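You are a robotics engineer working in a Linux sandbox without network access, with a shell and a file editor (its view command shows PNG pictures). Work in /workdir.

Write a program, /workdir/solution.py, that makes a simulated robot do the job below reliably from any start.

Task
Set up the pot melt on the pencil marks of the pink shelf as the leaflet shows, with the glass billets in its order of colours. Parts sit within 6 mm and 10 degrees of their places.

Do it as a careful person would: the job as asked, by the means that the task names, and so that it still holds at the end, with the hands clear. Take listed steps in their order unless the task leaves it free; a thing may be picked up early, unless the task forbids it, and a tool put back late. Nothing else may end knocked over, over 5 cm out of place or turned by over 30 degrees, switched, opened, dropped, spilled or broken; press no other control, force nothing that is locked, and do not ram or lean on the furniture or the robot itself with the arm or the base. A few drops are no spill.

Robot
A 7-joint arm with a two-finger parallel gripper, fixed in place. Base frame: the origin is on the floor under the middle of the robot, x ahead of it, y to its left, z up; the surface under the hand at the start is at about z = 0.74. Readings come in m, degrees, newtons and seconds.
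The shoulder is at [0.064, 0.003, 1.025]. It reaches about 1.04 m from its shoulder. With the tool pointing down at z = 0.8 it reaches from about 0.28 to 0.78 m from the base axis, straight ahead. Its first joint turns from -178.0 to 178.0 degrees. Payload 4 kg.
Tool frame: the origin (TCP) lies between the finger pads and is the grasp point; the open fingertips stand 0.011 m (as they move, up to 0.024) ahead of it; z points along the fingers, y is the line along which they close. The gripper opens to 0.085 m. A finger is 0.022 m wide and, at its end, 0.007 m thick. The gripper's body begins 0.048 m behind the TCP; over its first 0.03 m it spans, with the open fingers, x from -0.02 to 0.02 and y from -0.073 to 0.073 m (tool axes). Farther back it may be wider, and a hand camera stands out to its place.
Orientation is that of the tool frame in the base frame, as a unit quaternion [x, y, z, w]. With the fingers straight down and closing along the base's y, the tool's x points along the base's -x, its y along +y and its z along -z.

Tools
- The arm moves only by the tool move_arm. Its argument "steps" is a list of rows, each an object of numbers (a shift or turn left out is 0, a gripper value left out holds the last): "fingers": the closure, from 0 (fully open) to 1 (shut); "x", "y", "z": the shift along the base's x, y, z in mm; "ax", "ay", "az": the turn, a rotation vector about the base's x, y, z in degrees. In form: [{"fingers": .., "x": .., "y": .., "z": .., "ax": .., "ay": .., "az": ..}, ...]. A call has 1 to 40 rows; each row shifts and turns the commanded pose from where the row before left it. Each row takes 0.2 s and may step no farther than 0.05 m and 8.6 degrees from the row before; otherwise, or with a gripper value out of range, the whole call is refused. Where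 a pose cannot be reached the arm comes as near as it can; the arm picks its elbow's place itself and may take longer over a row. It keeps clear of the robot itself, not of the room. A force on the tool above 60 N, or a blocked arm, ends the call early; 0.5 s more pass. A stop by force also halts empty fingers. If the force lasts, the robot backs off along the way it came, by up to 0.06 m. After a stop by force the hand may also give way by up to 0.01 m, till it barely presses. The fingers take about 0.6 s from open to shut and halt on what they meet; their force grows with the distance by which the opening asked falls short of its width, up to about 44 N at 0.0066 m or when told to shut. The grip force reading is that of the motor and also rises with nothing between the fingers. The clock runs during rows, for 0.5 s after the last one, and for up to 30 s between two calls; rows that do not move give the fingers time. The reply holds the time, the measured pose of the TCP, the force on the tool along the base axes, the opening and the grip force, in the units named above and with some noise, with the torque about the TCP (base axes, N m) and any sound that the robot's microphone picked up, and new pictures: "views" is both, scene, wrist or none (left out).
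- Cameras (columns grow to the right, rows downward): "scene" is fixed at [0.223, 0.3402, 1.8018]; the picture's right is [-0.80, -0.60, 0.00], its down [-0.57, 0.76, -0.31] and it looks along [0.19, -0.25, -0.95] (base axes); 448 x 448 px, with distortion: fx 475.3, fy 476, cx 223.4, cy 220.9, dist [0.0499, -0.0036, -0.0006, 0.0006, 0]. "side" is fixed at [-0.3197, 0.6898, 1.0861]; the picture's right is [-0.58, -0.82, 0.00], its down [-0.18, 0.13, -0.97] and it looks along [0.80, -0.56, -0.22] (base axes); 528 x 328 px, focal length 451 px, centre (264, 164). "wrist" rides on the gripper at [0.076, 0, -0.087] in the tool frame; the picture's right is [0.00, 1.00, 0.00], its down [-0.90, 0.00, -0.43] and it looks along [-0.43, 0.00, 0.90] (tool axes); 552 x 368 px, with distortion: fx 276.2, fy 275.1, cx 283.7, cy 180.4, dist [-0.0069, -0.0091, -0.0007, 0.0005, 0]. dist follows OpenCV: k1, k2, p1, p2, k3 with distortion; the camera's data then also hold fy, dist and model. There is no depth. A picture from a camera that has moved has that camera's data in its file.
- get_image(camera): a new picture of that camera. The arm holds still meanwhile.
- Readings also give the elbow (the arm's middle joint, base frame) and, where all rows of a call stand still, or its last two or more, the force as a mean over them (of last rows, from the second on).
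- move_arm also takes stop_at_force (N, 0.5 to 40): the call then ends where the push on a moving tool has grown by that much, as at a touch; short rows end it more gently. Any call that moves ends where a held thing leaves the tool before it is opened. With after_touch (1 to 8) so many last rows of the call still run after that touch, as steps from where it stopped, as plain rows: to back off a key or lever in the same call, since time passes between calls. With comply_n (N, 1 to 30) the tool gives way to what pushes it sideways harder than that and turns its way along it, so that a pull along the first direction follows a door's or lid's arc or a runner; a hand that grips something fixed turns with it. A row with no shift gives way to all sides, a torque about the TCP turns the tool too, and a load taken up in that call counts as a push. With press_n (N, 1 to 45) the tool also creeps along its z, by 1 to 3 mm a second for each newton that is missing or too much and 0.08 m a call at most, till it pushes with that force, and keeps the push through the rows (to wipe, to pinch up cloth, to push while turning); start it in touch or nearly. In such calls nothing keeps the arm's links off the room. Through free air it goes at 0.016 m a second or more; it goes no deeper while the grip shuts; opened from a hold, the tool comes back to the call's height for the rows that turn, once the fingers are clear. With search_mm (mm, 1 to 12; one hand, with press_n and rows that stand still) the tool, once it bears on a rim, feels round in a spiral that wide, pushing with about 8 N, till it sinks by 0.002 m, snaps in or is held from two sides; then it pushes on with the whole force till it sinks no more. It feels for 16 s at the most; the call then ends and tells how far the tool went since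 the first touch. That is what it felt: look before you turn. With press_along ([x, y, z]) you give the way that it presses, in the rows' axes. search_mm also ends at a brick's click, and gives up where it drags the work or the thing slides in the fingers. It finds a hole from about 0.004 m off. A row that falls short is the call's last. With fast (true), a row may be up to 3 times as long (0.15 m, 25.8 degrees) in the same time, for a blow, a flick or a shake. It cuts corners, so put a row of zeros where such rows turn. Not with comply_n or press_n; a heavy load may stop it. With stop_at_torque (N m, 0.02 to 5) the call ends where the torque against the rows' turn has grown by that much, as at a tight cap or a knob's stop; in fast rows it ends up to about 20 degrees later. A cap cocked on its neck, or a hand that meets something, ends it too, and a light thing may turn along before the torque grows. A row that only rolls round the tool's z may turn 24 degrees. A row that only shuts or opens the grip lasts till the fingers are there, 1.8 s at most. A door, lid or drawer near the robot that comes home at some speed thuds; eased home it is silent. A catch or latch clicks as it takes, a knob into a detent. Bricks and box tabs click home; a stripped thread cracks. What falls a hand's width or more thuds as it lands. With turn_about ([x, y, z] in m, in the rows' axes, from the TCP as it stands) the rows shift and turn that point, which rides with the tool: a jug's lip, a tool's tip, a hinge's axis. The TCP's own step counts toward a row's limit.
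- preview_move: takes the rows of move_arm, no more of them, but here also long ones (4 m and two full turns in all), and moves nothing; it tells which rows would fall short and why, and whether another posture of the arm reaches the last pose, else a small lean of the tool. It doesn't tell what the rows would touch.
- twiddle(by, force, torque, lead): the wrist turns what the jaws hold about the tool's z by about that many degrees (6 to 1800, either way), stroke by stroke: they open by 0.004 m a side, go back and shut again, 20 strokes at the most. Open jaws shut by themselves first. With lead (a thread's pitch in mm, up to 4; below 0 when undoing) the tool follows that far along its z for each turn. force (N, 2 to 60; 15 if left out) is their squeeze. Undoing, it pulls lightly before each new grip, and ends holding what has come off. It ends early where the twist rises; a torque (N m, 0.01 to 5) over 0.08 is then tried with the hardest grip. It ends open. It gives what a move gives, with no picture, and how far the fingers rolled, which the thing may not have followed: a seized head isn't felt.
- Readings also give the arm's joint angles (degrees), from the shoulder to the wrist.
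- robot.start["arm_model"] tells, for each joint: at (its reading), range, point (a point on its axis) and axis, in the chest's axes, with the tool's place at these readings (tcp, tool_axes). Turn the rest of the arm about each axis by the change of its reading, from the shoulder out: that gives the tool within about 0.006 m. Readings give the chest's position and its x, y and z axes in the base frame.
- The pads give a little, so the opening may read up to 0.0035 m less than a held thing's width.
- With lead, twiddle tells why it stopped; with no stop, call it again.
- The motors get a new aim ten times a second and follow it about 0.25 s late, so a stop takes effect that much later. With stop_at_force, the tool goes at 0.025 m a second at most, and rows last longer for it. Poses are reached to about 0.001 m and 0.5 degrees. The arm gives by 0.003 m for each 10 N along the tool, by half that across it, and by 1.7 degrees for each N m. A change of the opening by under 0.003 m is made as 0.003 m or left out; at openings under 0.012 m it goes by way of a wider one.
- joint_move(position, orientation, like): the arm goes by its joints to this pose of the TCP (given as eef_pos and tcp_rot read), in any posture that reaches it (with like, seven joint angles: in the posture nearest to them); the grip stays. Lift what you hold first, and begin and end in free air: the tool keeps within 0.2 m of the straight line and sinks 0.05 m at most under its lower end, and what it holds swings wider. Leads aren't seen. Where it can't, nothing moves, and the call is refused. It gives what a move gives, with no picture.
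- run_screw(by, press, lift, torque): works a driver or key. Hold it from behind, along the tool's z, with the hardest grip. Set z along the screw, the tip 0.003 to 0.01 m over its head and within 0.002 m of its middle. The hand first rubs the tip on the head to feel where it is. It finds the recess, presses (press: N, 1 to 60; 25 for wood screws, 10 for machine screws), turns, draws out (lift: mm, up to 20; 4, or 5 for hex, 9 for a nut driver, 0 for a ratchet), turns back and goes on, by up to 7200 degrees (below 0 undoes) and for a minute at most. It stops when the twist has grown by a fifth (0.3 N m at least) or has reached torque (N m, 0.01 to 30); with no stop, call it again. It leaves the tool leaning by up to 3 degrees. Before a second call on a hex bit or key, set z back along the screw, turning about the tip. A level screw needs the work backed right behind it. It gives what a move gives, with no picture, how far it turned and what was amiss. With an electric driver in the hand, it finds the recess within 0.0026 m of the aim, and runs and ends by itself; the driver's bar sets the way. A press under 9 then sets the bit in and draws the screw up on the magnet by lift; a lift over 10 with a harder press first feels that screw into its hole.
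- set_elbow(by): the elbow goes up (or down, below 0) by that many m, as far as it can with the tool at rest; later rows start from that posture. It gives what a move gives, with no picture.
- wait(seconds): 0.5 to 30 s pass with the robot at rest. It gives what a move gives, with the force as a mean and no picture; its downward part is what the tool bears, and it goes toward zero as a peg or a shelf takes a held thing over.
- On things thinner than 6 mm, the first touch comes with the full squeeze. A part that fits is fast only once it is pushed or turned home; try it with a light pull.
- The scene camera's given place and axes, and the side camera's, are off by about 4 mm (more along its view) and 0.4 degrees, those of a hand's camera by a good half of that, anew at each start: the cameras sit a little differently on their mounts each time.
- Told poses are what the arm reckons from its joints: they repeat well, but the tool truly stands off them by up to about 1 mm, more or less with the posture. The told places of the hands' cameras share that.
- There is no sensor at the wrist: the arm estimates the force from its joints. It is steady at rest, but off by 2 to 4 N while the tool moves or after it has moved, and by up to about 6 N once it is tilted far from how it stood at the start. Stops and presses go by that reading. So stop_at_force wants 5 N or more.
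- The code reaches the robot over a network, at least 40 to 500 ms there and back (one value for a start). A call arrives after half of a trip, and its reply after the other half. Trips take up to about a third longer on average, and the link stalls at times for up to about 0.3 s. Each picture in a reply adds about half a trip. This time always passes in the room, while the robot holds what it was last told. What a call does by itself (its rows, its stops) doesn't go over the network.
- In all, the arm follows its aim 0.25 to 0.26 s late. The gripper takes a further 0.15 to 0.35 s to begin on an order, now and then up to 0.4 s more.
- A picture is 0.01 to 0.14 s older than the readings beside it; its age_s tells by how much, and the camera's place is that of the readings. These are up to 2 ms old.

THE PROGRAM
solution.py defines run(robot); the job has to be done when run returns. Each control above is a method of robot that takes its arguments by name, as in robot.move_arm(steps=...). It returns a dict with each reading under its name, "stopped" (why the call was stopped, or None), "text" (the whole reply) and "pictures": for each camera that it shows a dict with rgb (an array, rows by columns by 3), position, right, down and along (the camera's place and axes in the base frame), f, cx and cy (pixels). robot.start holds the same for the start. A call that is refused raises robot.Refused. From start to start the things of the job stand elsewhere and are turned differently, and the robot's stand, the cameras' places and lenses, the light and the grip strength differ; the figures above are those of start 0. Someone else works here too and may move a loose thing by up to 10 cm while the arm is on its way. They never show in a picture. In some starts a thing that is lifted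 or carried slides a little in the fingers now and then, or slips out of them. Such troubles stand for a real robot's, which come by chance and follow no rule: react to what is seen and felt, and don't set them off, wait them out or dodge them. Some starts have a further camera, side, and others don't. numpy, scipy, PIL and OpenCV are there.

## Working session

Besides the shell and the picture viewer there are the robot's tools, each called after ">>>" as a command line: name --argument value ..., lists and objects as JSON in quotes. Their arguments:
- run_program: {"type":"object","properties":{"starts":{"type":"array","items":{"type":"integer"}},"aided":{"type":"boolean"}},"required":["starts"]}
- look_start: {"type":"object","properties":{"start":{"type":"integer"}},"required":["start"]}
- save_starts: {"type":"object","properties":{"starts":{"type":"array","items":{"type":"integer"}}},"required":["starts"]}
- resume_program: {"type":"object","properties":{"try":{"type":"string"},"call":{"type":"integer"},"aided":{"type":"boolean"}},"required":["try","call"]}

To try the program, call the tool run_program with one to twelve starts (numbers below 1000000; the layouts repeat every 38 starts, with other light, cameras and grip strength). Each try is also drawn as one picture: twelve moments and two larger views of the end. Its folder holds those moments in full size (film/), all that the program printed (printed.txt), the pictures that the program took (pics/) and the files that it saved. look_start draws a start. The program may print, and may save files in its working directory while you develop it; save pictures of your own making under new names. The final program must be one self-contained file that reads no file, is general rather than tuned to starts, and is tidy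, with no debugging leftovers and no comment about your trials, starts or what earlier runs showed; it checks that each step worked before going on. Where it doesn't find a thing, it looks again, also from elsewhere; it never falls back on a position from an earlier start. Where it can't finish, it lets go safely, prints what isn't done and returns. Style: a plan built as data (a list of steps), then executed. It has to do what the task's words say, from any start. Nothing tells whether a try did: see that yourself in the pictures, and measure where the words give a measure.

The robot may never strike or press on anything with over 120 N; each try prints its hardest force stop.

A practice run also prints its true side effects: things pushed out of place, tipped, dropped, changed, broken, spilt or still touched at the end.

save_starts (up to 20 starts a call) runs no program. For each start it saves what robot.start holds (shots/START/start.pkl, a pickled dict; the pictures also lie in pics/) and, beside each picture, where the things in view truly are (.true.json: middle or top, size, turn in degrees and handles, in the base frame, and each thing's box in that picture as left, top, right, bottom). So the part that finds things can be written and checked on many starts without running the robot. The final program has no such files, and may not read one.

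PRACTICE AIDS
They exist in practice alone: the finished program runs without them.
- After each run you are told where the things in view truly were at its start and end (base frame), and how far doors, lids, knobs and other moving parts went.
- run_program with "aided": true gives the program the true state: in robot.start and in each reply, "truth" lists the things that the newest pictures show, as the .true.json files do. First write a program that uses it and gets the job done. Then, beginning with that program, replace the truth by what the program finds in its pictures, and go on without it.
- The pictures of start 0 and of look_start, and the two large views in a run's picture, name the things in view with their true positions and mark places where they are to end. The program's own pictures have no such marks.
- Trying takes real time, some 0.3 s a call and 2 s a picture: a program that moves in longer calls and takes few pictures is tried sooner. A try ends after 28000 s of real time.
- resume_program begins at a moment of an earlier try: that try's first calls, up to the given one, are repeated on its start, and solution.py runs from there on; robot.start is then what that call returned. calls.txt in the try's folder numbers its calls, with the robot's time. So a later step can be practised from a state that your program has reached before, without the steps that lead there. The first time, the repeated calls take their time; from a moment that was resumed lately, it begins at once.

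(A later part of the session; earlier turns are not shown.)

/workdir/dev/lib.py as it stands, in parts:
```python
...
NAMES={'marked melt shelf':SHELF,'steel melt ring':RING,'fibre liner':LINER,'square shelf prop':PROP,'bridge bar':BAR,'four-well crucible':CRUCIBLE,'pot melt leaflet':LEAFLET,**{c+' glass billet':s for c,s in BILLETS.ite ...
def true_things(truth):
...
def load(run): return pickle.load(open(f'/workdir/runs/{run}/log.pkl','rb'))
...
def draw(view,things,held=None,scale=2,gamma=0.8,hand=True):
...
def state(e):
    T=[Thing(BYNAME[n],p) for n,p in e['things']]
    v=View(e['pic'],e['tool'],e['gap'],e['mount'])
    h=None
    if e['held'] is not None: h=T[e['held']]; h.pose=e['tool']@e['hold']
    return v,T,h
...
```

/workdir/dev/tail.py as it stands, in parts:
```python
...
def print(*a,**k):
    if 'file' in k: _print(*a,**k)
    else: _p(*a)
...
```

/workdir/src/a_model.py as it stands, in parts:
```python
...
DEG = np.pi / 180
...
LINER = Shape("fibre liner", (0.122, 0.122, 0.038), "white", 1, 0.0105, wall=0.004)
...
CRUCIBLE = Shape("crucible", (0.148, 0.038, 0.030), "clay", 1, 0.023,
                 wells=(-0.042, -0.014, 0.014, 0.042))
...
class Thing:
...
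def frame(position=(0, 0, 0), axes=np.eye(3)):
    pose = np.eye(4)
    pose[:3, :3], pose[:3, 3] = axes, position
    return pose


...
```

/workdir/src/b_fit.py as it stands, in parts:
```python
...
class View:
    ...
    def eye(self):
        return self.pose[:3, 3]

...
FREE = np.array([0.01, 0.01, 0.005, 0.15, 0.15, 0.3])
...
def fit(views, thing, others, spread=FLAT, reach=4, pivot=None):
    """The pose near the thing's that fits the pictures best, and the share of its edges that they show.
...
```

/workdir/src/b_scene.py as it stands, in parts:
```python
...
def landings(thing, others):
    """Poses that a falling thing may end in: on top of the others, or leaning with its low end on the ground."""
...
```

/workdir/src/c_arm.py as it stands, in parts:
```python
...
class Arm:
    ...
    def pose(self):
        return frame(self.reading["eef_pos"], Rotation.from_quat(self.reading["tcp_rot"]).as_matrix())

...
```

>>> run_program --starts '[181,182,183,184,185,186,187,188,189,190,191,192]' --aided true

```text
start 181: the program ran to its end; ended at 569 s after 225 calls; force stops 0; side effects: none; picture: runs/024_start181/film.png
truly, at the start (base frame, m): marked melt shelf middle [0.484, 0.401, 0.747], turned -47.0 degrees; steel melt ring middle [0.178, 0.52, 0.752], turned -38.0 degrees; fibre liner middle [0.628, 0.163, 0.759], turned -44.0 degrees; square shelf prop middle [0.31, 0.478, 0.765], turned -108.0 degrees; square shelf prop middle [0.407, 0.546, 0.765], turned 79.0 degrees; square shelf prop middle [0.404, 0.235, 0.765], turned 129.0 degrees; square shelf prop middle [0.712, 0.075, 0.765], turned 147.0 degrees; bridge bar middle [0.284, 0.62, 0.746], turned 22.0 degrees; bridge bar middle [0.348, 0.668, 0.746],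 turned 51.0 degrees; four-well crucible middle [0.793, 0.304, 0.755], turned -134.0 degrees; teal glass billet middle [0.763, 0.084, 0.764], turned -19.0 degrees; white glass billet middle [0.676, 0.249, 0.764], turned 11.0 degrees; red glass billet middle [0.669, 0.336, 0.764], turned -156.0 degrees; yellow glass billet middle [0.804, 0.159, 0.764], turned -178.0 degrees
truly, at the end (base frame, m): marked melt shelf middle [0.484, 0.401, 0.747], turned -47.0 degrees; steel melt ring middle [0.483, 0.401, 0.766], turned 75.0 degrees; fibre liner middle [0.482, 0.399, 0.794], turned 69.0 degrees; square shelf prop middle [0.31, 0.478, 0.765], turned -108.0 degrees; square shelf prop middle [0.407, 0.546, 0.765], turned 79.0 degrees; square shelf prop middle [0.404, 0.235, 0.765], turned 129.0 degrees; square shelf prop middle [0.712, 0.075, 0.765], turned 147.0 degrees; bridge bar middle [0.284, 0.62, 0.746], turned 22.0 degrees; bridge bar middle [0.348, 0.668, 0.746], turned 51.0 degrees; four-well crucible middle [0.793, 0.304, 0.755], turned -134.0 degrees; teal glass billet middle [0.763, 0.084, 0.764], turned -19.0 degrees; white glass billet middle [0.676, 0.249, 0.764], turned 11.0 degrees; red glass billet middle [0.669, 0.336, 0.764], turned -156.0 degrees; yellow glass billet middle [0.804, 0.159, 0.764], turned -178.0 degrees; pot melt leaflet middle [0.674, 0.643, 0.873], turned -42.0 degrees
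RESULT undone ['liner in the ring', 'prop on square 1', 'prop on square 2', 'prop on square 3', 'prop on square 4', 'bar 1 on its props', 'bar 2 on its props', 'crucible across the bars', 'yellow billet in its well', 'red billet in its well', 'white billet in its well', 'teal billet in its well']

start 182: the program ran to its end; ended at 1217 s after 911 calls; force stops 0; side effects: none; picture: runs/024_start182/film.png
truly, at the start (base frame, m): marked melt shelf middle [0.454, 0.105, 0.747], turned -94.0 degrees; steel melt ring middle [0.413, 0.332, 0.752], turned -100.0 degrees; fibre liner middle [0.359, -0.112, 0.759], turned 9.0 degrees; square shelf prop middle [0.559, 0.472, 0.765], turned -120.0 degrees; square shelf prop middle [0.473, 0.455, 0.765], turned 27.0 degrees; square shelf prop middle [0.531, -0.15, 0.765], turned -15.0 degrees; square shelf prop middle [0.481, -0.108, 0.765], turned -166.0 degrees; bridge bar middle [0.612, 0.275, 0.746], turned 0.0 degrees; bridge bar middle [0.355, 0.518, 0.746], turned 3.0 degrees; four-well crucible middle [0.664, -0.25, 0.755], turned -125.0 degrees; teal glass billet middle [0.413, -0.312, 0.764], turned 152.0 degrees; white glass billet middle [0.43, -0.228, 0.764], turned -81.0 degrees; red glass billet middle [0.59, -0.071, 0.764], turned -122.0 degrees; yellow glass billet middle [0.283, 0.057, 0.764], turned 0.0 degrees
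truly, at the end (base frame, m): marked melt shelf middle [0.454, 0.106, 0.747], turned -94.0 degrees; steel melt ring middle [0.454, 0.105, 0.766], turned -174.0 degrees; fibre liner middle [0.453, 0.105, 0.773], turned -63.0 degrees; square shelf prop middle [0.528, 0.04, 0.779], turned -94.0 degrees; square shelf prop middle [0.535, 0.16, 0.779], turned -94.0 degrees; square shelf prop middle [0.373, 0.051, 0.779], turned -4.0 degrees; square shelf prop middle [0.381, 0.171, 0.779], turned -94.0 degrees; bridge bar middle [0.441, 0.19, 0.76], turned -94.0 degrees; bridge bar middle [0.413, 0.333, 0.746], turned 0.0 degrees; four-well crucible middle [0.664, -0.25, 0.755], turned -125.0 degrees; teal glass billet middle [0.413, -0.312, 0.764], turned 152.0 degrees; white glass billet middle [0.43, -0.228, 0.764], turned -81.0 degrees; red glass billet middle [0.59, -0.071, 0.764], turned -122.0 degrees; yellow glass billet middle [0.283, 0.057, 0.764], turned 0.0 degrees; pot melt leaflet middle [0.778, 0.133, 0.873], turned -87.0 degrees
RESULT undone ['bar 1 on its props', 'bar 2 on its props', 'crucible across the bars', 'yellow billet in its well', 'red billet in its well', 'white billet in its well', 'teal billet in its well']

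start 183: the program ran to its end; ended at 675 s after 395 calls; force stops 0; side effects: none; picture: runs/024_start183/film.png
truly, at the start (base frame, m): marked melt shelf middle [0.43, 0.282, 0.747], turned -49.0 degrees; steel melt ring middle [0.235, 0.423, 0.752], turned 48.0 degrees; fibre liner middle [0.591, 0.156, 0.759], turned 46.0 degrees; square shelf prop middle [0.116, 0.473, 0.765], turned 132.0 degrees; square shelf prop middle [0.096, 0.381, 0.765], turned -36.0 degrees; square shelf prop middle [0.409, 0.076, 0.765], turned -41.0 degrees; square shelf prop middle [0.612, 0.025, 0.765], turned -113.0 degrees; bridge bar middle [0.283, 0.538, 0.746], turned 48.0 degrees; bridge bar middle [0.361, 0.603, 0.746], turned -128.0 degrees; four-well crucible middle [0.75, 0.183, 0.755], turned 146.0 degrees; teal glass billet middle [0.506, 0.016, 0.764], turned 141.0 degrees; white glass billet middle [0.618, -0.056, 0.764], turned 25.0 degrees; red glass billet middle [0.681, 0.073, 0.764], turned 25.0 degrees; yellow glass billet middle [0.548, 0.43, 0.764], turned -56.0 degrees
truly, at the end (base frame, m): marked melt shelf middle [0.43, 0.282, 0.747], turned -49.0 degrees; steel melt ring middle [0.431, 0.283, 0.766], turned 1.0 degrees; fibre liner middle [0.431, 0.282, 0.773], turned 135.0 degrees; square shelf prop middle [0.45, 0.378, 0.779], turned 41.0 degrees; square shelf prop middle [0.529, 0.288, 0.779], turned -139.0 degrees; square shelf prop middle [0.332, 0.278, 0.779], turned 40.0 degrees; square shelf prop middle [0.411, 0.187, 0.779], turned -49.0 degrees; bridge bar middle [0.392, 0.328, 0.81], turned -49.0 degrees; bridge bar middle [0.47, 0.237, 0.81], turned 131.0 degrees; four-well crucible middle [0.431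, 0.282, 0.831], turned 131.0 degrees; teal glass billet middle [0.404, 0.312, 0.847], turned 131.0 degrees; white glass billet middle [0.421, 0.292, 0.847], turned 42.0 degrees; red glass billet middle [0.44, 0.272, 0.847], turned 41.0 degrees; yellow glass billet middle [0.458, 0.25, 0.847], turned -139.0 degrees; pot melt leaflet middle [0.624, 0.558, 0.873], turned -48.0 degrees
RESULT undone []

start 184: the program ran to its end; ended at 711 s after 366 calls; force stops 0; side effects: none; picture: runs/024_start184/film.png
truly, at the start (base frame, m): marked melt shelf middle [0.364, 0.435, 0.747], turned -45.0 degrees; steel melt ring middle [0.174, 0.55, 0.752], turned -54.0 degrees; fibre liner middle [0.442, 0.191, 0.759], turned 148.0 degrees; square shelf prop middle [0.031, 0.618, 0.765], turned 83.0 degrees; square shelf prop middle [0.067, 0.494, 0.765], turned -154.0 degrees; square shelf prop middle [0.481, 0.313, 0.765], turned -104.0 degrees; square shelf prop middle [0.598, 0.206, 0.765], turned 79.0 degrees; bridge bar middle [0.214, 0.662, 0.746], turned 44.0 degrees; bridge bar middle [0.312, 0.782, 0.746], turned -53.0 degrees; four-well crucible middle [0.54, 0.025, 0.755], turned 152.0 degrees; teal glass billet middle [0.689, 0.307, 0.764], turned 12.0 degrees; white glass billet middle [0.334, 0.617, 0.764], turned 161.0 degrees; red glass billet middle [0.34, 0.256, 0.764], turned 123.0 degrees; yellow glass billet middle [0.448, 0.565, 0.764], turned 55.0 degrees
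truly, at the end (base frame, m): marked melt shelf middle [0.364, 0.435, 0.747], turned -45.0 degrees; steel melt ring middle [0.362, 0.436, 0.766], turned 63.0 degrees; fibre liner middle [0.362, 0.435, 0.773], turned 14.0 degrees; square shelf prop middle [0.377, 0.534, 0.779], turned -45.0 degrees; square shelf prop middle [0.266, 0.423, 0.779], turned 135.0 degrees; square shelf prop middle [0.351, 0.339, 0.779], turned -45.0 degrees; square shelf prop middle [0.462, 0.449, 0.779], turned 135.0 degrees; bridge bar middle [0.321, 0.478, 0.81], turned -45.0 degrees; bridge bar middle [0.406, 0.392, 0.81], turned 135.0 degrees; four-well crucible middle [0.364, 0.435, 0.831], turned -45.0 degrees; teal glass billet middle [0.334, 0.464, 0.847], turned 45.0 degrees; white glass billet middle [0.354, 0.444, 0.847], turned 135.0 degrees; red glass billet middle [0.373, 0.426, 0.847], turned 135.0 degrees; yellow glass billet middle [0.395, 0.406, 0.847], turned 45.0 degrees; pot melt leaflet middle [0.584, 0.635, 0.873], turned -43.0 degrees
RESULT undone []

start 185: the program ran to its end; ended at 695 s after 404 calls; force stops 0; side effects: none; picture: runs/024_start185/film.png
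truly, at the start (base frame, m): marked melt shelf middle [0.445, 0.089, 0.747], turned 6.0 degrees; steel melt ring middle [0.427, 0.345, 0.752], turned -149.0 degrees; fibre liner middle [0.388, -0.129, 0.759], turned -87.0 degrees; square shelf prop middle [0.306, 0.497, 0.765], turned 90.0 degrees; square shelf prop middle [0.288, 0.31, 0.765], turned 160.0 degrees; square shelf prop middle [0.416, -0.228, 0.765], turned -170.0 degrees; square shelf prop middle [0.511, -0.126, 0.765], turned 44.0 degrees; bridge bar middle [0.418, 0.556, 0.746], turned -81.0 degrees; bridge bar middle [0.61, 0.351, 0.746], turned -13.0 degrees; four-well crucible middle [0.571, -0.144, 0.755], turned -89.0 degrees; teal glass billet middle [0.65, -0.132, 0.764], turned 42.0 degrees; white glass billet middle [0.397, -0.274, 0.764], turned 156.0 degrees; red glass billet middle [0.482, -0.076, 0.764], turned -6.0 degrees; yellow glass billet middle [0.611, 0.166, 0.764], turned 176.0 degrees
truly, at the end (base frame, m): marked melt shelf middle [0.445, 0.089, 0.747], turned 6.0 degrees; steel melt ring middle [0.446, 0.09, 0.766], turned -143.0 degrees; fibre liner middle [0.445, 0.09, 0.773], turned 12.0 degrees; square shelf prop middle [0.497, 0.174, 0.779], turned 96.0 degrees; square shelf prop middle [0.377, 0.162, 0.779], turned -84.0 degrees; square shelf prop middle [0.513, 0.019, 0.779], turned 5.0 degrees; square shelf prop middle [0.394, 0.008, 0.779], turned -173.0 degrees; bridge bar middle [0.505, 0.096, 0.81], turned 6.0 degrees; bridge bar middle [0.385, 0.083, 0.81], turned 6.0 degrees; four-well crucible middle [0.446, 0.09, 0.831], turned 7.0 degrees; teal glass billet middle [0.405, 0.085, 0.847], turned 96.0 degrees; white glass billet middle [0.433, 0.088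, 0.847], turned -174.0 degrees; red glass billet middle [0.459, 0.091, 0.847], turned -84.0 degrees; yellow glass billet middle [0.488, 0.096, 0.847], turned 7.0 degrees; pot melt leaflet middle [0.788, 0.17, 0.873], turned -81.0 degrees
RESULT undone []

start 186: the program ran to its end; ended at 628 s after 367 calls; force stops 0; side effects: none; picture: runs/024_start186/film.png
truly, at the start (base frame, m): marked melt shelf middle [0.494, -0.103, 0.747], turned -87.0 degrees; steel melt ring middle [0.32, 0.134, 0.752], turned -96.0 degrees; fibre liner middle [0.33, -0.343, 0.759], turned 77.0 degrees; square shelf prop middle [0.493, 0.351, 0.765], turned -38.0 degrees; square shelf prop middle [0.606, 0.154, 0.765], turned -84.0 degrees; square shelf prop middle [0.28, -0.074, 0.765], turned -36.0 degrees; square shelf prop middle [0.411, -0.572, 0.765], turned 14.0 degrees; bridge bar middle [0.473, 0.157, 0.746], turned -18.0 degrees; bridge bar middle [0.561, 0.176, 0.746], turned -3.0 degrees; four-well crucible middle [0.717, -0.413, 0.755], turned -28.0 degrees; teal glass billet middle [0.519, -0.295, 0.764], turned -96.0 degrees; white glass billet middle [0.449, -0.419, 0.764], turned -97.0 degrees; red glass billet middle [0.477, -0.516, 0.764], turned 82.0 degrees; yellow glass billet middle [0.347, -0.501, 0.764], turned 56.0 degrees; pot melt leaflet middle [0.758, -0.095, 0.873], turned -85.0 degrees
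truly, at the end (base frame, m): marked melt shelf middle [0.494, -0.103, 0.747], turned -87.0 degrees; steel melt ring middle [0.495, -0.103, 0.766], turned 176.0 degrees; fibre liner middle [0.496, -0.103, 0.773], turned 136.0 degrees; square shelf prop middle [0.571, -0.039, 0.779], turned 3.0 degrees; square shelf prop middle [0.421, -0.167, 0.779], turned -177.0 degrees; square shelf prop middle [0.414, -0.047, 0.779], turned 2.0 degrees; square shelf prop middle [0.576, -0.159, 0.779], turned 3.0 degrees; bridge bar middle [0.492, -0.044, 0.81], turned -87.0 degrees; bridge bar middle [0.498, -0.164, 0.81], turned -87.0 degrees; four-well crucible middle [0.494, -0.104, 0.831], turned -87.0 degrees; teal glass billet middle [0.491, -0.061, 0.847], turned -87.0 degrees; white glass billet middle [0.494, -0.09, 0.847], turned -87.0 degrees; red glass billet middle [0.494, -0.117, 0.847], turned 93.0 degrees; yellow glass billet middle [0.496, -0.145, 0.847], turned 93.0 degrees; pot melt leaflet middle [0.758, -0.095, 0.873], turned -85.0 degrees
RESULT undone []

start 187: the program ran to its end; ended at 591 s after 241 calls; force stops 0; side effects: none; picture: runs/024_start187/film.png
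truly, at the start (base frame, m): marked melt shelf middle [0.35, 0.415, 0.747], turned -48.0 degrees; steel melt ring middle [0.095, 0.54, 0.752], turned 125.0 degrees; fibre liner middle [0.671, 0.047, 0.759], turned 136.0 degrees; square shelf prop middle [0.062, 0.721, 0.765], turned 175.0 degrees; square shelf prop middle [0.357, 0.658, 0.765], turned -107.0 degrees; square shelf prop middle [0.671, 0.372, 0.765], turned -120.0 degrees; square shelf prop middle [0.761, 0.245, 0.765], turned 26.0 degrees; bridge bar middle [0.19, 0.619, 0.746], turned 43.0 degrees; bridge bar middle [0.251, 0.81, 0.746], turned -37.0 degrees; four-well crucible middle [0.621, 0.309, 0.755], turned 128.0 degrees; teal glass billet middle [0.558, 0.175, 0.764], turned 66.0 degrees; white glass billet middle [0.581, 0.442, 0.764], turned 145.0 degrees; red glass billet middle [0.603, 0.218, 0.764], turned 16.0 degrees; yellow glass billet middle [0.481, 0.511, 0.764], turned -14.0 degrees
truly, at the end (base frame, m): marked melt shelf middle [0.35, 0.415, 0.747], turned -48.0 degrees; steel melt ring middle [0.351, 0.416, 0.766], turned 96.0 degrees; fibre liner middle [0.414, 0.402, 0.79], turned -102.0 degrees; square shelf prop middle [0.062, 0.721, 0.765], turned 175.0 degrees; square shelf prop middle [0.357, 0.658, 0.765], turned -107.0 degrees; square shelf prop middle [0.671, 0.372, 0.765], turned -120.0 degrees; square shelf prop middle [0.761, 0.245, 0.765], turned 26.0 degrees; bridge bar middle [0.19, 0.619, 0.746], turned 43.0 degrees; bridge bar middle [0.251, 0.81, 0.746], turned -37.0 degrees; four-well crucible middle [0.621, 0.309, 0.755], turned 128.0 degrees; teal glass billet middle [0.558, 0.175, 0.764], turned 66.0 degrees; white glass billet middle [0.581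, 0.442, 0.764], turned 145.0 degrees; red glass billet middle [0.603, 0.218, 0.764], turned 16.0 degrees; yellow glass billet middle [0.481, 0.511, 0.764], turned -14.0 degrees; pot melt leaflet middle [0.587, 0.647, 0.873], turned -47.0 degrees
RESULT undone ['liner in the ring', 'prop on square 1', 'prop on square 2', 'prop on square 3', 'prop on square 4', 'bar 1 on its props', 'bar 2 on its props', 'crucible across the bars', 'yellow billet in its well', 'red billet in its well', 'white billet in its well', 'teal billet in its well']

start 188: the program ran to its end; ended at 630 s after 352 calls; force stops 0; side effects: none; picture: runs/024_start188/film.png
truly, at the start (base frame, m): marked melt shelf middle [0.413, 0.431, 0.747], turned -42.0 degrees; steel melt ring middle [0.189, 0.496, 0.752], turned 134.0 degrees; fibre liner middle [0.489, 0.18, 0.759], turned -35.0 degrees; square shelf prop middle [0.182, 0.751, 0.765], turned -153.0 degrees; square shelf prop middle [0.115, 0.639, 0.765], turned -125.0 degrees; square shelf prop middle [0.749, 0.108, 0.765], turned 47.0 degrees; square shelf prop middle [0.721, 0.223, 0.765], turned -34.0 degrees; bridge bar middle [0.245, 0.636, 0.746], turned 30.0 degrees; bridge bar middle [0.334, 0.688, 0.746], turned 69.0 degrees; four-well crucible middle [0.602, 0.262, 0.755], turned 143.0 degrees; teal glass billet middle [0.697, 0.083, 0.764], turned 73.0 degrees; white glass billet middle [0.638, 0.111, 0.764], turned 148.0 degrees; red glass billet middle [0.615, 0.402, 0.764], turned -40.0 degrees; yellow glass billet middle [0.507, 0.557, 0.764], turned -52.0 degrees
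truly, at the end (base frame, m): marked melt shelf middle [0.413, 0.431, 0.747], turned -42.0 degrees; steel melt ring middle [0.414, 0.432, 0.766], turned 92.0 degrees; fibre liner middle [0.415, 0.433, 0.773], turned 44.0 degrees; square shelf prop middle [0.421, 0.53, 0.779], turned 139.0 degrees; square shelf prop middle [0.316, 0.414, 0.779], turned 138.0 degrees; square shelf prop middle [0.51, 0.45, 0.779], turned 138.0 degrees; square shelf prop middle [0.406, 0.334, 0.779], turned 48.0 degrees; bridge bar middle [0.369, 0.472, 0.81], turned -42.0 degrees; bridge bar middle [0.458, 0.391, 0.81], turned -42.0 degrees; four-well crucible middle [0.414, 0.431, 0.831], turned 139.0 degrees; teal glass billet middle [0.383, 0.458, 0.847], turned 48.0 degrees; white glass billet middle [0.405, 0.44, 0.847], turned 138.0 degrees; red glass billet middle [0.425, 0.421, 0.847], turned -41.0 degrees; yellow glass billet middle [0.446, 0.403, 0.847], turned 49.0 degrees; pot melt leaflet middle [0.579, 0.672, 0.873], turned -45.0 degrees
RESULT undone []

start 189: the program ran to its end; ended at 734 s after 373 calls; force stops 0; side effects: none; picture: runs/024_start189/film.png
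truly, at the start (base frame, m): marked melt shelf middle [0.465, 0.0, 0.747], turned -90.0 degrees; steel melt ring middle [0.428, 0.225, 0.752], turned 81.0 degrees; fibre liner middle [0.418, -0.353, 0.759], turned 107.0 degrees; square shelf prop middle [0.535, 0.27, 0.765], turned 130.0 degrees; square shelf prop middle [0.384, 0.341, 0.765], turned 159.0 degrees; square shelf prop middle [0.6, -0.213, 0.765], turned 24.0 degrees; square shelf prop middle [0.301, -0.395, 0.765], turned 121.0 degrees; bridge bar middle [0.596, 0.437, 0.746], turned -112.0 degrees; bridge bar middle [0.691, 0.297, 0.746], turned -70.0 degrees; four-well crucible middle [0.688, -0.344, 0.755], turned -164.0 degrees; teal glass billet middle [0.543, -0.307, 0.764], turned -67.0 degrees; white glass billet middle [0.428, -0.151, 0.764], turned 102.0 degrees; red glass billet middle [0.61, -0.116, 0.764], turned 161.0 degrees; yellow glass billet middle [0.473, -0.177, 0.764], turned 150.0 degrees; pot melt leaflet middle [0.761, 0.021, 0.873], turned -91.0 degrees
truly, at the end (base frame, m): marked melt shelf middle [0.465, 0.0, 0.747], turned -90.0 degrees; steel melt ring middle [0.464, 0.001, 0.766], turned 151.0 degrees; fibre liner middle [0.464, 0.0, 0.773], turned -163.0 degrees; square shelf prop middle [0.388, 0.06, 0.779], turned 0.0 degrees; square shelf prop middle [0.543, 0.059, 0.779], turned 180.0 degrees; square shelf prop middle [0.387, -0.061, 0.779], turned 91.0 degrees; square shelf prop middle [0.544, -0.059, 0.779], turned 180.0 degrees; bridge bar middle [0.465, -0.06, 0.81], turned -90.0 degrees; bridge bar middle [0.464, 0.06, 0.81], turned -90.0 degrees; four-well crucible middle [0.489, -0.03, 0.817], turned -90.0 degrees; teal glass billet middle [0.543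, -0.307, 0.764], turned -67.0 degrees; white glass billet middle [0.428, -0.151, 0.764], turned 102.0 degrees; red glass billet middle [0.61, -0.116, 0.764], turned 161.0 degrees; yellow glass billet middle [0.473, -0.177, 0.764], turned 150.0 degrees; pot melt leaflet middle [0.761, 0.021, 0.873], turned -91.0 degrees
RESULT undone ['crucible across the bars', 'yellow billet in its well', 'red billet in its well', 'white billet in its well', 'teal billet in its well']

start 190: the program ran to its end; ended at 772 s after 418 calls; force stops 0; side effects: none; picture: runs/024_start190/film.png
truly, at the start (base frame, m): marked melt shelf middle [0.465, 0.1, 0.747], turned -90.0 degrees; steel melt ring middle [0.387, 0.371, 0.752], turned -89.0 degrees; fibre liner middle [0.349, -0.159, 0.759], turned -24.0 degrees; square shelf prop middle [0.266, 0.209, 0.765], turned -136.0 degrees; square shelf prop middle [0.373, 0.274, 0.765], turned -2.0 degrees; square shelf prop middle [0.293, 0.048, 0.765], turned -175.0 degrees; square shelf prop middle [0.619, -0.101, 0.765], turned -108.0 degrees; bridge bar middle [0.633, 0.295, 0.746], turned -66.0 degrees; bridge bar middle [0.472, 0.485, 0.746], turned -93.0 degrees; four-well crucible middle [0.524, -0.108, 0.755], turned -93.0 degrees; teal glass billet middle [0.631, 0.078, 0.764], turned -19.0 degrees; white glass billet middle [0.313, -0.016, 0.764], turned 132.0 degrees; red glass billet middle [0.569, -0.303, 0.764], turned 98.0 degrees; yellow glass billet middle [0.617, 0.155, 0.764], turned -174.0 degrees; pot melt leaflet middle [0.774, 0.013, 0.873], turned -87.0 degrees
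truly, at the end (base frame, m): marked melt shelf middle [0.465, 0.1, 0.747], turned -90.0 degrees; steel melt ring middle [0.466, 0.1, 0.766], turned -179.0 degrees; fibre liner middle [0.466, 0.099, 0.773], turned 156.0 degrees; square shelf prop middle [0.543, 0.04, 0.779], turned -90.0 degrees; square shelf prop middle [0.388, 0.16, 0.779], turned -90.0 degrees; square shelf prop middle [0.387, 0.04, 0.779], turned -90.0 degrees; square shelf prop middle [0.545, 0.161, 0.779], turned -90.0 degrees; bridge bar middle [0.465, 0.16, 0.81], turned -90.0 degrees; bridge bar middle [0.465, 0.04, 0.81], turned -90.0 degrees; four-well crucible middle [0.465, 0.1, 0.831], turned 90.0 degrees; teal glass billet middle [0.631, 0.078, 0.764], turned -19.0 degrees; white glass billet middle [0.315, -0.019, 0.764], turned 132.0 degrees; red glass billet middle [0.466, 0.098, 0.855], turned -90.0 degrees; yellow glass billet middle [0.465, 0.056, 0.847], turned -90.0 degrees
RESULT undone ['white billet in its well', 'teal billet in its well']

start 191: the program ran to its end; ended at 654 s after 351 calls; force stops 0; side effects: none; picture: runs/024_start191/film.png
truly, at the start (base frame, m): marked melt shelf middle [0.329, 0.4, 0.747], turned -45.0 degrees; steel melt ring middle [0.05, 0.464, 0.752], turned -9.0 degrees; fibre liner middle [0.462, 0.124, 0.759], turned 49.0 degrees; square shelf prop middle [0.182, 0.77, 0.765], turned 138.0 degrees; square shelf prop middle [-0.08, 0.553, 0.765], turned -128.0 degrees; square shelf prop middle [0.684, 0.12, 0.765], turned 9.0 degrees; square shelf prop middle [0.601, 0.112, 0.765], turned 104.0 degrees; bridge bar middle [-0.024, 0.704, 0.746], turned 147.0 degrees; bridge bar middle [0.201, 0.638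, 0.746], turned -5.0 degrees; four-well crucible middle [0.522, 0.208, 0.755], turned 133.0 degrees; teal glass billet middle [0.635, 0.278, 0.764], turned -135.0 degrees; white glass billet middle [0.237, 0.271, 0.764], turned 37.0 degrees; red glass billet middle [0.275, 0.231, 0.764], turned -70.0 degrees; yellow glass billet middle [0.529, 0.279, 0.764], turned -121.0 degrees
truly, at the end (base frame, m): marked melt shelf middle [0.329, 0.4, 0.747], turned -45.0 degrees; steel melt ring middle [0.33, 0.399, 0.766], turned -54.0 degrees; fibre liner middle [0.33, 0.4, 0.773], turned 138.0 degrees; square shelf prop middle [0.34, 0.496, 0.779], turned -134.0 degrees; square shelf prop middle [0.232, 0.388, 0.779], turned 135.0 degrees; square shelf prop middle [0.427, 0.413, 0.779], turned -45.0 degrees; square shelf prop middle [0.317, 0.303, 0.779], turned 46.0 degrees; bridge bar middle [0.371, 0.357, 0.81], turned 135.0 degrees; bridge bar middle [0.287, 0.443, 0.81], turned -45.0 degrees; four-well crucible middle [0.329, 0.4, 0.831], turned -45.0 degrees; teal glass billet middle [0.299, 0.428, 0.847], turned -45.0 degrees; white glass billet middle [0.319, 0.409, 0.847], turned 46.0 degrees; red glass billet middle [0.34, 0.39, 0.847], turned -45.0 degrees; yellow glass billet middle [0.358, 0.37, 0.847], turned -45.0 degrees; pot melt leaflet middle [0.486, 0.68, 0.873], turned -46.0 degrees
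RESULT undone []

start 192: the program ran to its end; ended at 754 s after 369 calls; force stops 0; side effects: none; picture: runs/024_start192/film.png
truly, at the start (base frame, m): marked melt shelf middle [0.434, 0.362, 0.747], turned 152.0 degrees; steel melt ring middle [0.225, 0.55, 0.752], turned 14.0 degrees; fibre liner middle [0.58, 0.191, 0.759], turned -45.0 degrees; square shelf prop middle [0.178, 0.702, 0.765], turned 22.0 degrees; square shelf prop middle [0.369, 0.744, 0.765], turned -31.0 degrees; square shelf prop middle [0.578, 0.028, 0.765], turned -39.0 degrees; square shelf prop middle [0.667, 0.043, 0.765], turned 104.0 degrees; bridge bar middle [0.326, 0.618, 0.746], turned 48.0 degrees; bridge bar middle [0.359, 0.665, 0.746], turned 48.0 degrees; four-well crucible middle [0.757, 0.28, 0.755], turned -29.0 degrees; teal glass billet middle [0.903, 0.262, 0.764], turned -171.0 degrees; white glass billet middle [0.603, 0.475, 0.764], turned 29.0 degrees; red glass billet middle [0.648, 0.132, 0.764], turned 90.0 degrees; yellow glass billet middle [0.653, 0.274, 0.764], turned 92.0 degrees
truly, at the end (base frame, m): marked melt shelf middle [0.434, 0.362, 0.747], turned 152.0 degrees; steel melt ring middle [0.434, 0.362, 0.766], turned 146.0 degrees; fibre liner middle [0.433, 0.362, 0.773], turned -20.0 degrees; square shelf prop middle [0.524, 0.403, 0.779], turned -28.0 degrees; square shelf prop middle [0.42, 0.459, 0.779], turned -118.0 degrees; square shelf prop middle [0.345, 0.323, 0.779], turned 62.0 degrees; square shelf prop middle [0.45, 0.265, 0.779], turned 62.0 degrees; bridge bar middle [0.381, 0.391, 0.81], turned -28.0 degrees; bridge bar middle [0.487, 0.334, 0.81], turned -28.0 degrees; four-well crucible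 middle [0.413, 0.392, 0.819], turned -28.0 degrees; teal glass billet middle [0.903, 0.262, 0.764], turned -171.0 degrees; white glass billet middle [0.603, 0.475, 0.764], turned 29.0 degrees; red glass billet middle [0.648, 0.132, 0.764], turned 90.0 degrees; yellow glass billet middle [0.653, 0.274, 0.764], turned 92.0 degrees
RESULT undone ['crucible across the bars', 'yellow billet in its well', 'red billet in its well', 'white billet in its well', 'teal billet in its well']
```

```bash
cd /workdir; for d in runs/024*; do echo "== $(basename $d)"; grep -E 'PLAN|Setback|LOST|found \[|Error|RESULT|cpu' $d/dev.txt | cut -c1-150; done; cd dev; python judge.py 024
```

```text
== 024_start181
[96] PLAN [['liner', 0.014845118080856447, 4.548242067175202, np.int64(0)]]
[139] Setback: injected: the held thing left the tool
[139]   LOST fibre liner [481.7, 387.0, 838.3] pic 15 recover err [-146.3, 224.0, 79.3] tilt 0
[224] Setback: no fibre liner is in sight
[331] Setback: no fibre liner is in sight
[440] Setback: no fibre liner is in sight
[547] Setback: no fibre liner is in sight
[569] RESULT undone ['liner in the ring', 'prop on square 1', 'prop on square 2', 'prop on square 3', 'prop on square 4', 'bar 1 on its props', 'bar 2
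[569] cpu 140 pics 92
== 024_start182
[99] PLAN [['bridge bar', 0.028833082118089777, 2.1678037683589118, np.int64(0)]]
[274] Setback: injected: the held thing left the tool
[274]   LOST bridge bar [441.7, 190.1, 849.1] pic 37 recover err [-170.3, -84.9, 103.1] tilt 0
[289]   found [('bridge bar', 'err [-0.6, -1.6, 0.0] tilt 0')] missing [] pic 39
[1217] RESULT undone ['bar 1 on its props', 'bar 2 on its props', 'crucible across the bars', 'yellow billet in its well', 'red billet in its well', '
[1217] cpu 74 pics 184
== 024_start183
[96] Setback: the move was stopped: stopped in row 5: the held thing left the tool; the commanded pose is now the measured one
[96]   LOST steel ring [235.1, 423.2, 818.1] pic 11 recover err [0.1, 0.2, 66.1] tilt 0
[109]   found [('steel ring', 'err [0.6, 0.5, 0.5] tilt 0')] missing [] pic 13
[122] Setback: the move was stopped: stopped in row 5: the held thing left the tool; the commanded pose is now the measured one
[122]   LOST steel ring [236.8, 424.5, 818.2] pic 15 recover err [0.8, 0.5, 66.2] tilt 0
[135]   found [('steel ring', 'err [0.8, 0.3, 0.5] tilt 0')] missing [] pic 17
[145] PLAN [['crucible', 0.03451855305590791, 3.4025536022234837, np.int64(0)]]
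[253] Setback: the move was stopped: stopped in row 5: the held thing left the tool; the commanded pose is now the measured one
[253]   LOST prop [116.4, 471.9, 829.9] pic 35 recover err [0.4, -1.1, 64.9] tilt 0
[269]   found [('prop', 'err [0.9, 1.1, 0.5] tilt 90')] missing [] pic 37
[414] Setback: injected: the held thing left the tool
[414]   LOST crucible [398.3, 272.5, 871.2] pic 55 recover err [-351.7, 89.5, 116.2] tilt 0
[675] RESULT undone []
[675] cpu 75 pics 97
== 024_start184
[86]   LOST steel ring [172.7, 549.7, 752.5] pic 11 track err [49.7, -52.3, 0.5] tilt 0
[86] Setback: the steel ring or a thing next to it is not where it was
[104]   found [('steel ring', 'err [-1.1, -0.5, 0.5] tilt 0')] missing [] pic 13
[122] PLAN [['liner', 0.0281939478110732, 2.7475702545576515, np.int64(0)]]
[167] Setback: injected: the held thing left the tool
[167]   LOST fibre liner [335.5, 445.4, 838.5] pic 19 recover err [-106.5, 254.4, 79.5] tilt 0
[710] RESULT undone []
[710] cpu 68 pics 89
== 024_start185
[85]   LOST steel ring [427.8, 344.7, 752.5] pic 11 track err [30.8, -66.3, -0.5] tilt 0
[85] Setback: the steel ring or a thing next to it is not where it was
[99]   found [('steel ring', 'err [3.1, 1.3, 0.5] tilt 0')] missing [] pic 13
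[103]   LOST steel ring [398.9, 416.2, 752.5] pic 15 track err [3.9, 0.2, 0.5] tilt 0
[103] Setback: the steel ring or a thing next to it is not where it was
[116]   found [('steel ring', 'err [0.1, -0.1, 0.5] tilt 0')] missing [] pic 17
[128] PLAN [['bridge bar', 0.007875097801608607, 3.4010492602145157, np.int64(1)]]
[346] Setback: injected: the held thing left the tool
[346]   LOST bridge bar [497.2, 92.8, 850.1] pic 47 recover err [112.2, 9.8, 40.1] tilt 0
[362]   LOST prop [512.9, 18.3, 779.0] pic 49 track err [-0.1, -0.7, 0.0] tilt 0
[362]   LOST prop [497.2, 173.5, 779.0] pic 49 track err [0.2, -0.5, -0.0] tilt 0
[412]   found [('prop', 'err [-13.4, -3.2, -12.5] tilt 0'), ('prop', 'err [-0.2, 0.4, 0.0] tilt 0')] missing ['bridge bar'] pic 60
[479]   LOST prop [502.0, 18.2, 766.5] pic 72 track err [-11.0, -0.8, -12.5] tilt 0
[508]   found [('prop', 'err [-0.1, -0.4, 0.0] tilt 0')] missing [] pic 76
[694] RESULT undone []
[694] cpu 82 pics 103
== 024_start186
[96] PLAN [['liner', 0.03463233112315178, 3.6145664898243988, np.int64(0)]]
[133] Setback: injected: the held thing left the tool
[133]   LOST fibre liner [463.3, -118.3, 837.1] pic 15 recover err [133.3, 224.7, 78.1] tilt 0
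[628] RESULT undone []
[628] cpu 74 pics 86
== 024_start187
[89] PLAN [['liner', 0.058646568158886206, 6.030864473288397, np.int64(0)]]
[109]   LOST fibre liner [670.2, 47.0, 759.0] pic 15 track err [17.2, -97.0, 0.0] tilt 0
[109] Setback: the fibre liner or a thing next to it is not where it was
[138]   found [('fibre liner', 'err [0.2, 0.3, 0.0] tilt 0')] missing [] pic 19
[164] Setback: injected: the held thing left the tool
[164]   LOST fibre liner [407.4, 400.9, 839.0] pic 21 recover err [-245.6, 256.9, 80.0] tilt 0
[249] Setback: no fibre liner is in sight
[357] Setback: no fibre liner is in sight
[464] Setback: no fibre liner is in sight
[570] Setback: no fibre liner is in sight
[591] RESULT undone ['liner in the ring', 'prop on square 1', 'prop on square 2', 'prop on square 3', 'prop on square 4', 'bar 1 on its props', 'bar 2
[591] cpu 132 pics 98
== 024_start188
[94] PLAN [['bridge bar', 0.03933174425673721, 6.280959464239973, np.int64(0)]]
[288] Setback: injected: the held thing left the tool
[288]   LOST bridge bar [407.9, 471.3, 851.0] pic 35 recover err [73.9, -216.7, 105.0] tilt 0
[630] RESULT undone []
[630] cpu 66 pics 85
== 024_start189
[87]   found [('prop', 'err [0.1, 0.6, 0.0] tilt 0')] missing [] pic 11
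[107] PLAN [['crucible', 0.04604902967301491, 5.239880026154274, np.int64(0)]]
[337] Setback: injected: the held thing left the tool
[337]   LOST crucible [487.9, -37.6, 871.1] pic 46 recover err [-200.1, 306.4, 116.1] tilt 0
[421] Setback: no crucible is in sight
[519] Setback: no crucible is in sight
[617] Setback: no crucible is in sight
[715] Setback: no crucible is in sight
[734] RESULT undone ['crucible across the bars', 'yellow billet in its well', 'red billet in its well', 'white billet in its well', 'teal billet in it
[734] cpu 127 pics 123
== 024_start190
[103] PLAN [['billet', 0.007239492308105675, 4.699539797330913, np.int64(1)]]
[473] Setback: injected: the held thing left the tool
[473]   LOST red billet [465.4, 76.7, 910.1] pic 51 recover err [-103.6, 379.7, 146.1] tilt 0
[532] Setback: the white billet would not go into its place
[545]   LOST white billet [312.5, -18.0, 764.9] pic 59 recover err [-0.5, -2.0, -34.1] tilt 1
[563]   found [('white billet', 'err [-1.1, -2.4, 0.0] tilt 0')] missing [] pic 61
[606] Setback: the white billet would not go into its place
[619]   LOST white billet [312.4, -17.8, 764.1] pic 67 recover err [-2.6, -1.8, -34.9] tilt 2
[637]   found [('white billet', 'err [-0.5, -1.8, 0.0] tilt 0')] missing [] pic 69
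[674] Setback: the white billet would not go into its place
[694]   LOST white billet [313.3, -19.4, 764.7] pic 75 recover err [-0.7, -3.4, -33.3] tilt 0
[711]   found [('white billet', 'err [-0.3, -2.6, 0.0] tilt 0')] missing [] pic 77
[751] Setback: the white billet would not go into its place
[768]   LOST white billet [312.9, -19.3, 764.4] pic 83 recover err [-2.1, -1.3, -34.6] tilt 1
[772] RESULT undone ['white billet in its well', 'teal billet in its well']
[772] cpu 61 pics 84
== 024_start191
[90] PLAN [['bridge bar', 0.05667082768258616, 4.618776954654829, np.int64(0)]]
[305] Setback: injected: the held thing left the tool
[305]   LOST bridge bar [280.9, 385.0, 850.5] pic 35 recover err [79.9, -253.0, 104.5] tilt 0
[654] RESULT undone []
[654] cpu 69 pics 85
== 024_start192
[92] PLAN [['crucible', 0.047635189504630505, 2.318678784921974, np.int64(0)]]
[337] Setback: injected: the held thing left the tool
[337]   LOST crucible [409.0, 393.8, 872.4] pic 43 recover err [-348.0, 113.8, 117.4] tilt 0
[425] Setback: no crucible is in sight
[528] Setback: no crucible is in sight
[633] Setback: no crucible is in sight
[735] Setback: no crucible is in sight
[754] RESULT undone ['crucible across the bars', 'yellow billet in its well', 'red billet in its well', 'white billet in its well', 'teal billet in it
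[754] cpu 129 pics 120
art181 n=15 worst 471.6 mm (teal glass billet) 87 deg (four-well crucible)
art182 n=15 worst 469.4 mm (teal glass billet) 86 deg (bridge bar)
art183 n=15 worst 2.3 mm (teal glass billet) 1 deg (white glass billet)
art184 n=15 worst 2.3 mm (steel melt ring) 0 deg (yellow glass billet)
art185 n=15 worst 2.9 mm (square shelf prop) 1 deg (yellow glass billet)
art186 n=15 worst 2.2 mm (square shelf prop) 1 deg (square shelf prop)
art187 n=15 worst 369.0 mm (teal glass billet) 89 deg (bridge bar)
art188 n=15 worst 2.8 mm (fibre liner) 1 deg (yellow glass billet)
art189 n=15 worst 367.1 mm (teal glass billet) 30 deg (yellow glass billet)
art190 n=15 worst 196.3 mm (teal glass billet) 19 deg (teal glass billet)
art191 n=15 worst 2.3 mm (square shelf prop) 1 deg (white glass billet)
art192 n=15 worst 526.6 mm (teal glass billet) 37 deg (teal glass billet)
```

```bash
cd /workdir/dev; cat > t66.py <<'EOF'
from lib import *
CASES=[('024_start181',LINER,(0.4817,0.387,0.8383),224),('024_start187',LINER,(0.4074,0.4009,0.839),249),('024_start189',CRUCIBLE,(0.4879,-0.0376,0.8711),421),('024_start192',CRUCIBLE,(0.409,0.3938,0.8724),425)]
if __name__=='__main__':
  rows=[]
  for run,shape,p,t in CASES:
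    L=load(run); ks=[i for i,e in enumerate(L) if e['t']<t][-2:]
    views=[state(L[k])[0] for k in ks]; T=state(L[ks[0]])[1]
    last=[e for e in L if e['t']<t and any(n==shape.name for n,_ in e['things'])][-1]
    R=np.eye(3) if shape.wall else [t for t in true_things(L[ks[0]]['truth']) if t.shape is shape][0].pose[:3,:3]
    tr=[(x['centre'],x['tilt'],x['yaw']) for x in L[ks[0]]['truth'] if NAMES.get(x['name']) is shape]
    G=list(landings(Thing(shape,frame(p,R)),T)); F=sorted((fit(views,Thing(shape,g),T,FREE,4) for g in G),key=lambda f:-f[1])
    print(run,tr,[(f[0][:3,3]*1000,round(np.arccos(f[0][2,2])/DEG),round(f[1],2)) for f in F[:3]])
    rows.append(np.hstack([draw(v,T+[Thing(shape,F[0][0])],scale=2,hand=False)[60:500,250:850] for v in views]))
  cv2.imwrite('/workdir/v/a.png',np.vstack(rows))
EOF
python t66.py
```

```text
024_start181 [([0.482, 0.399, 0.794], 22, 69.0)] [(array([485.68, 397.34, 800.03]), 20, np.float64(0.63)), (array([487.  , 398.79, 802.13]), 17, np.float64(0.59)), (array([487.18, 396.94, 798.26]), 22, np.float64(0.59))]
024_start187 [([0.414, 0.402, 0.79], 17, -102.0)] [(array([415.15, 402.44, 792.77]), 14, np.float64(0.69)), (array([418.14, 402.95, 798.  ]), 13, np.float64(0.63)), (array([416.86, 400.98, 786.55]), 6, np.float64(0.6))]
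024_start189 [([0.489, -0.03, 0.817], 45, -90.0)] [(array([508.53, -27.87, 774.83]), 3, np.float64(0.51)), (array([485.2 , -37.98, 794.87]), 21, np.float64(0.51)), (array([488.33, -36.23, 828.44]), 23, np.float64(0.51))]
024_start192 [([0.413, 0.392, 0.819], 48, -28.0)] [(array([429.6 , 381.84, 783.26]), 9, np.float64(0.54)), (array([387.24, 402.52, 779.02]), 11, np.float64(0.53)), (array([388.5 , 401.36, 769.59]), 6, np.float64(0.52))]
```

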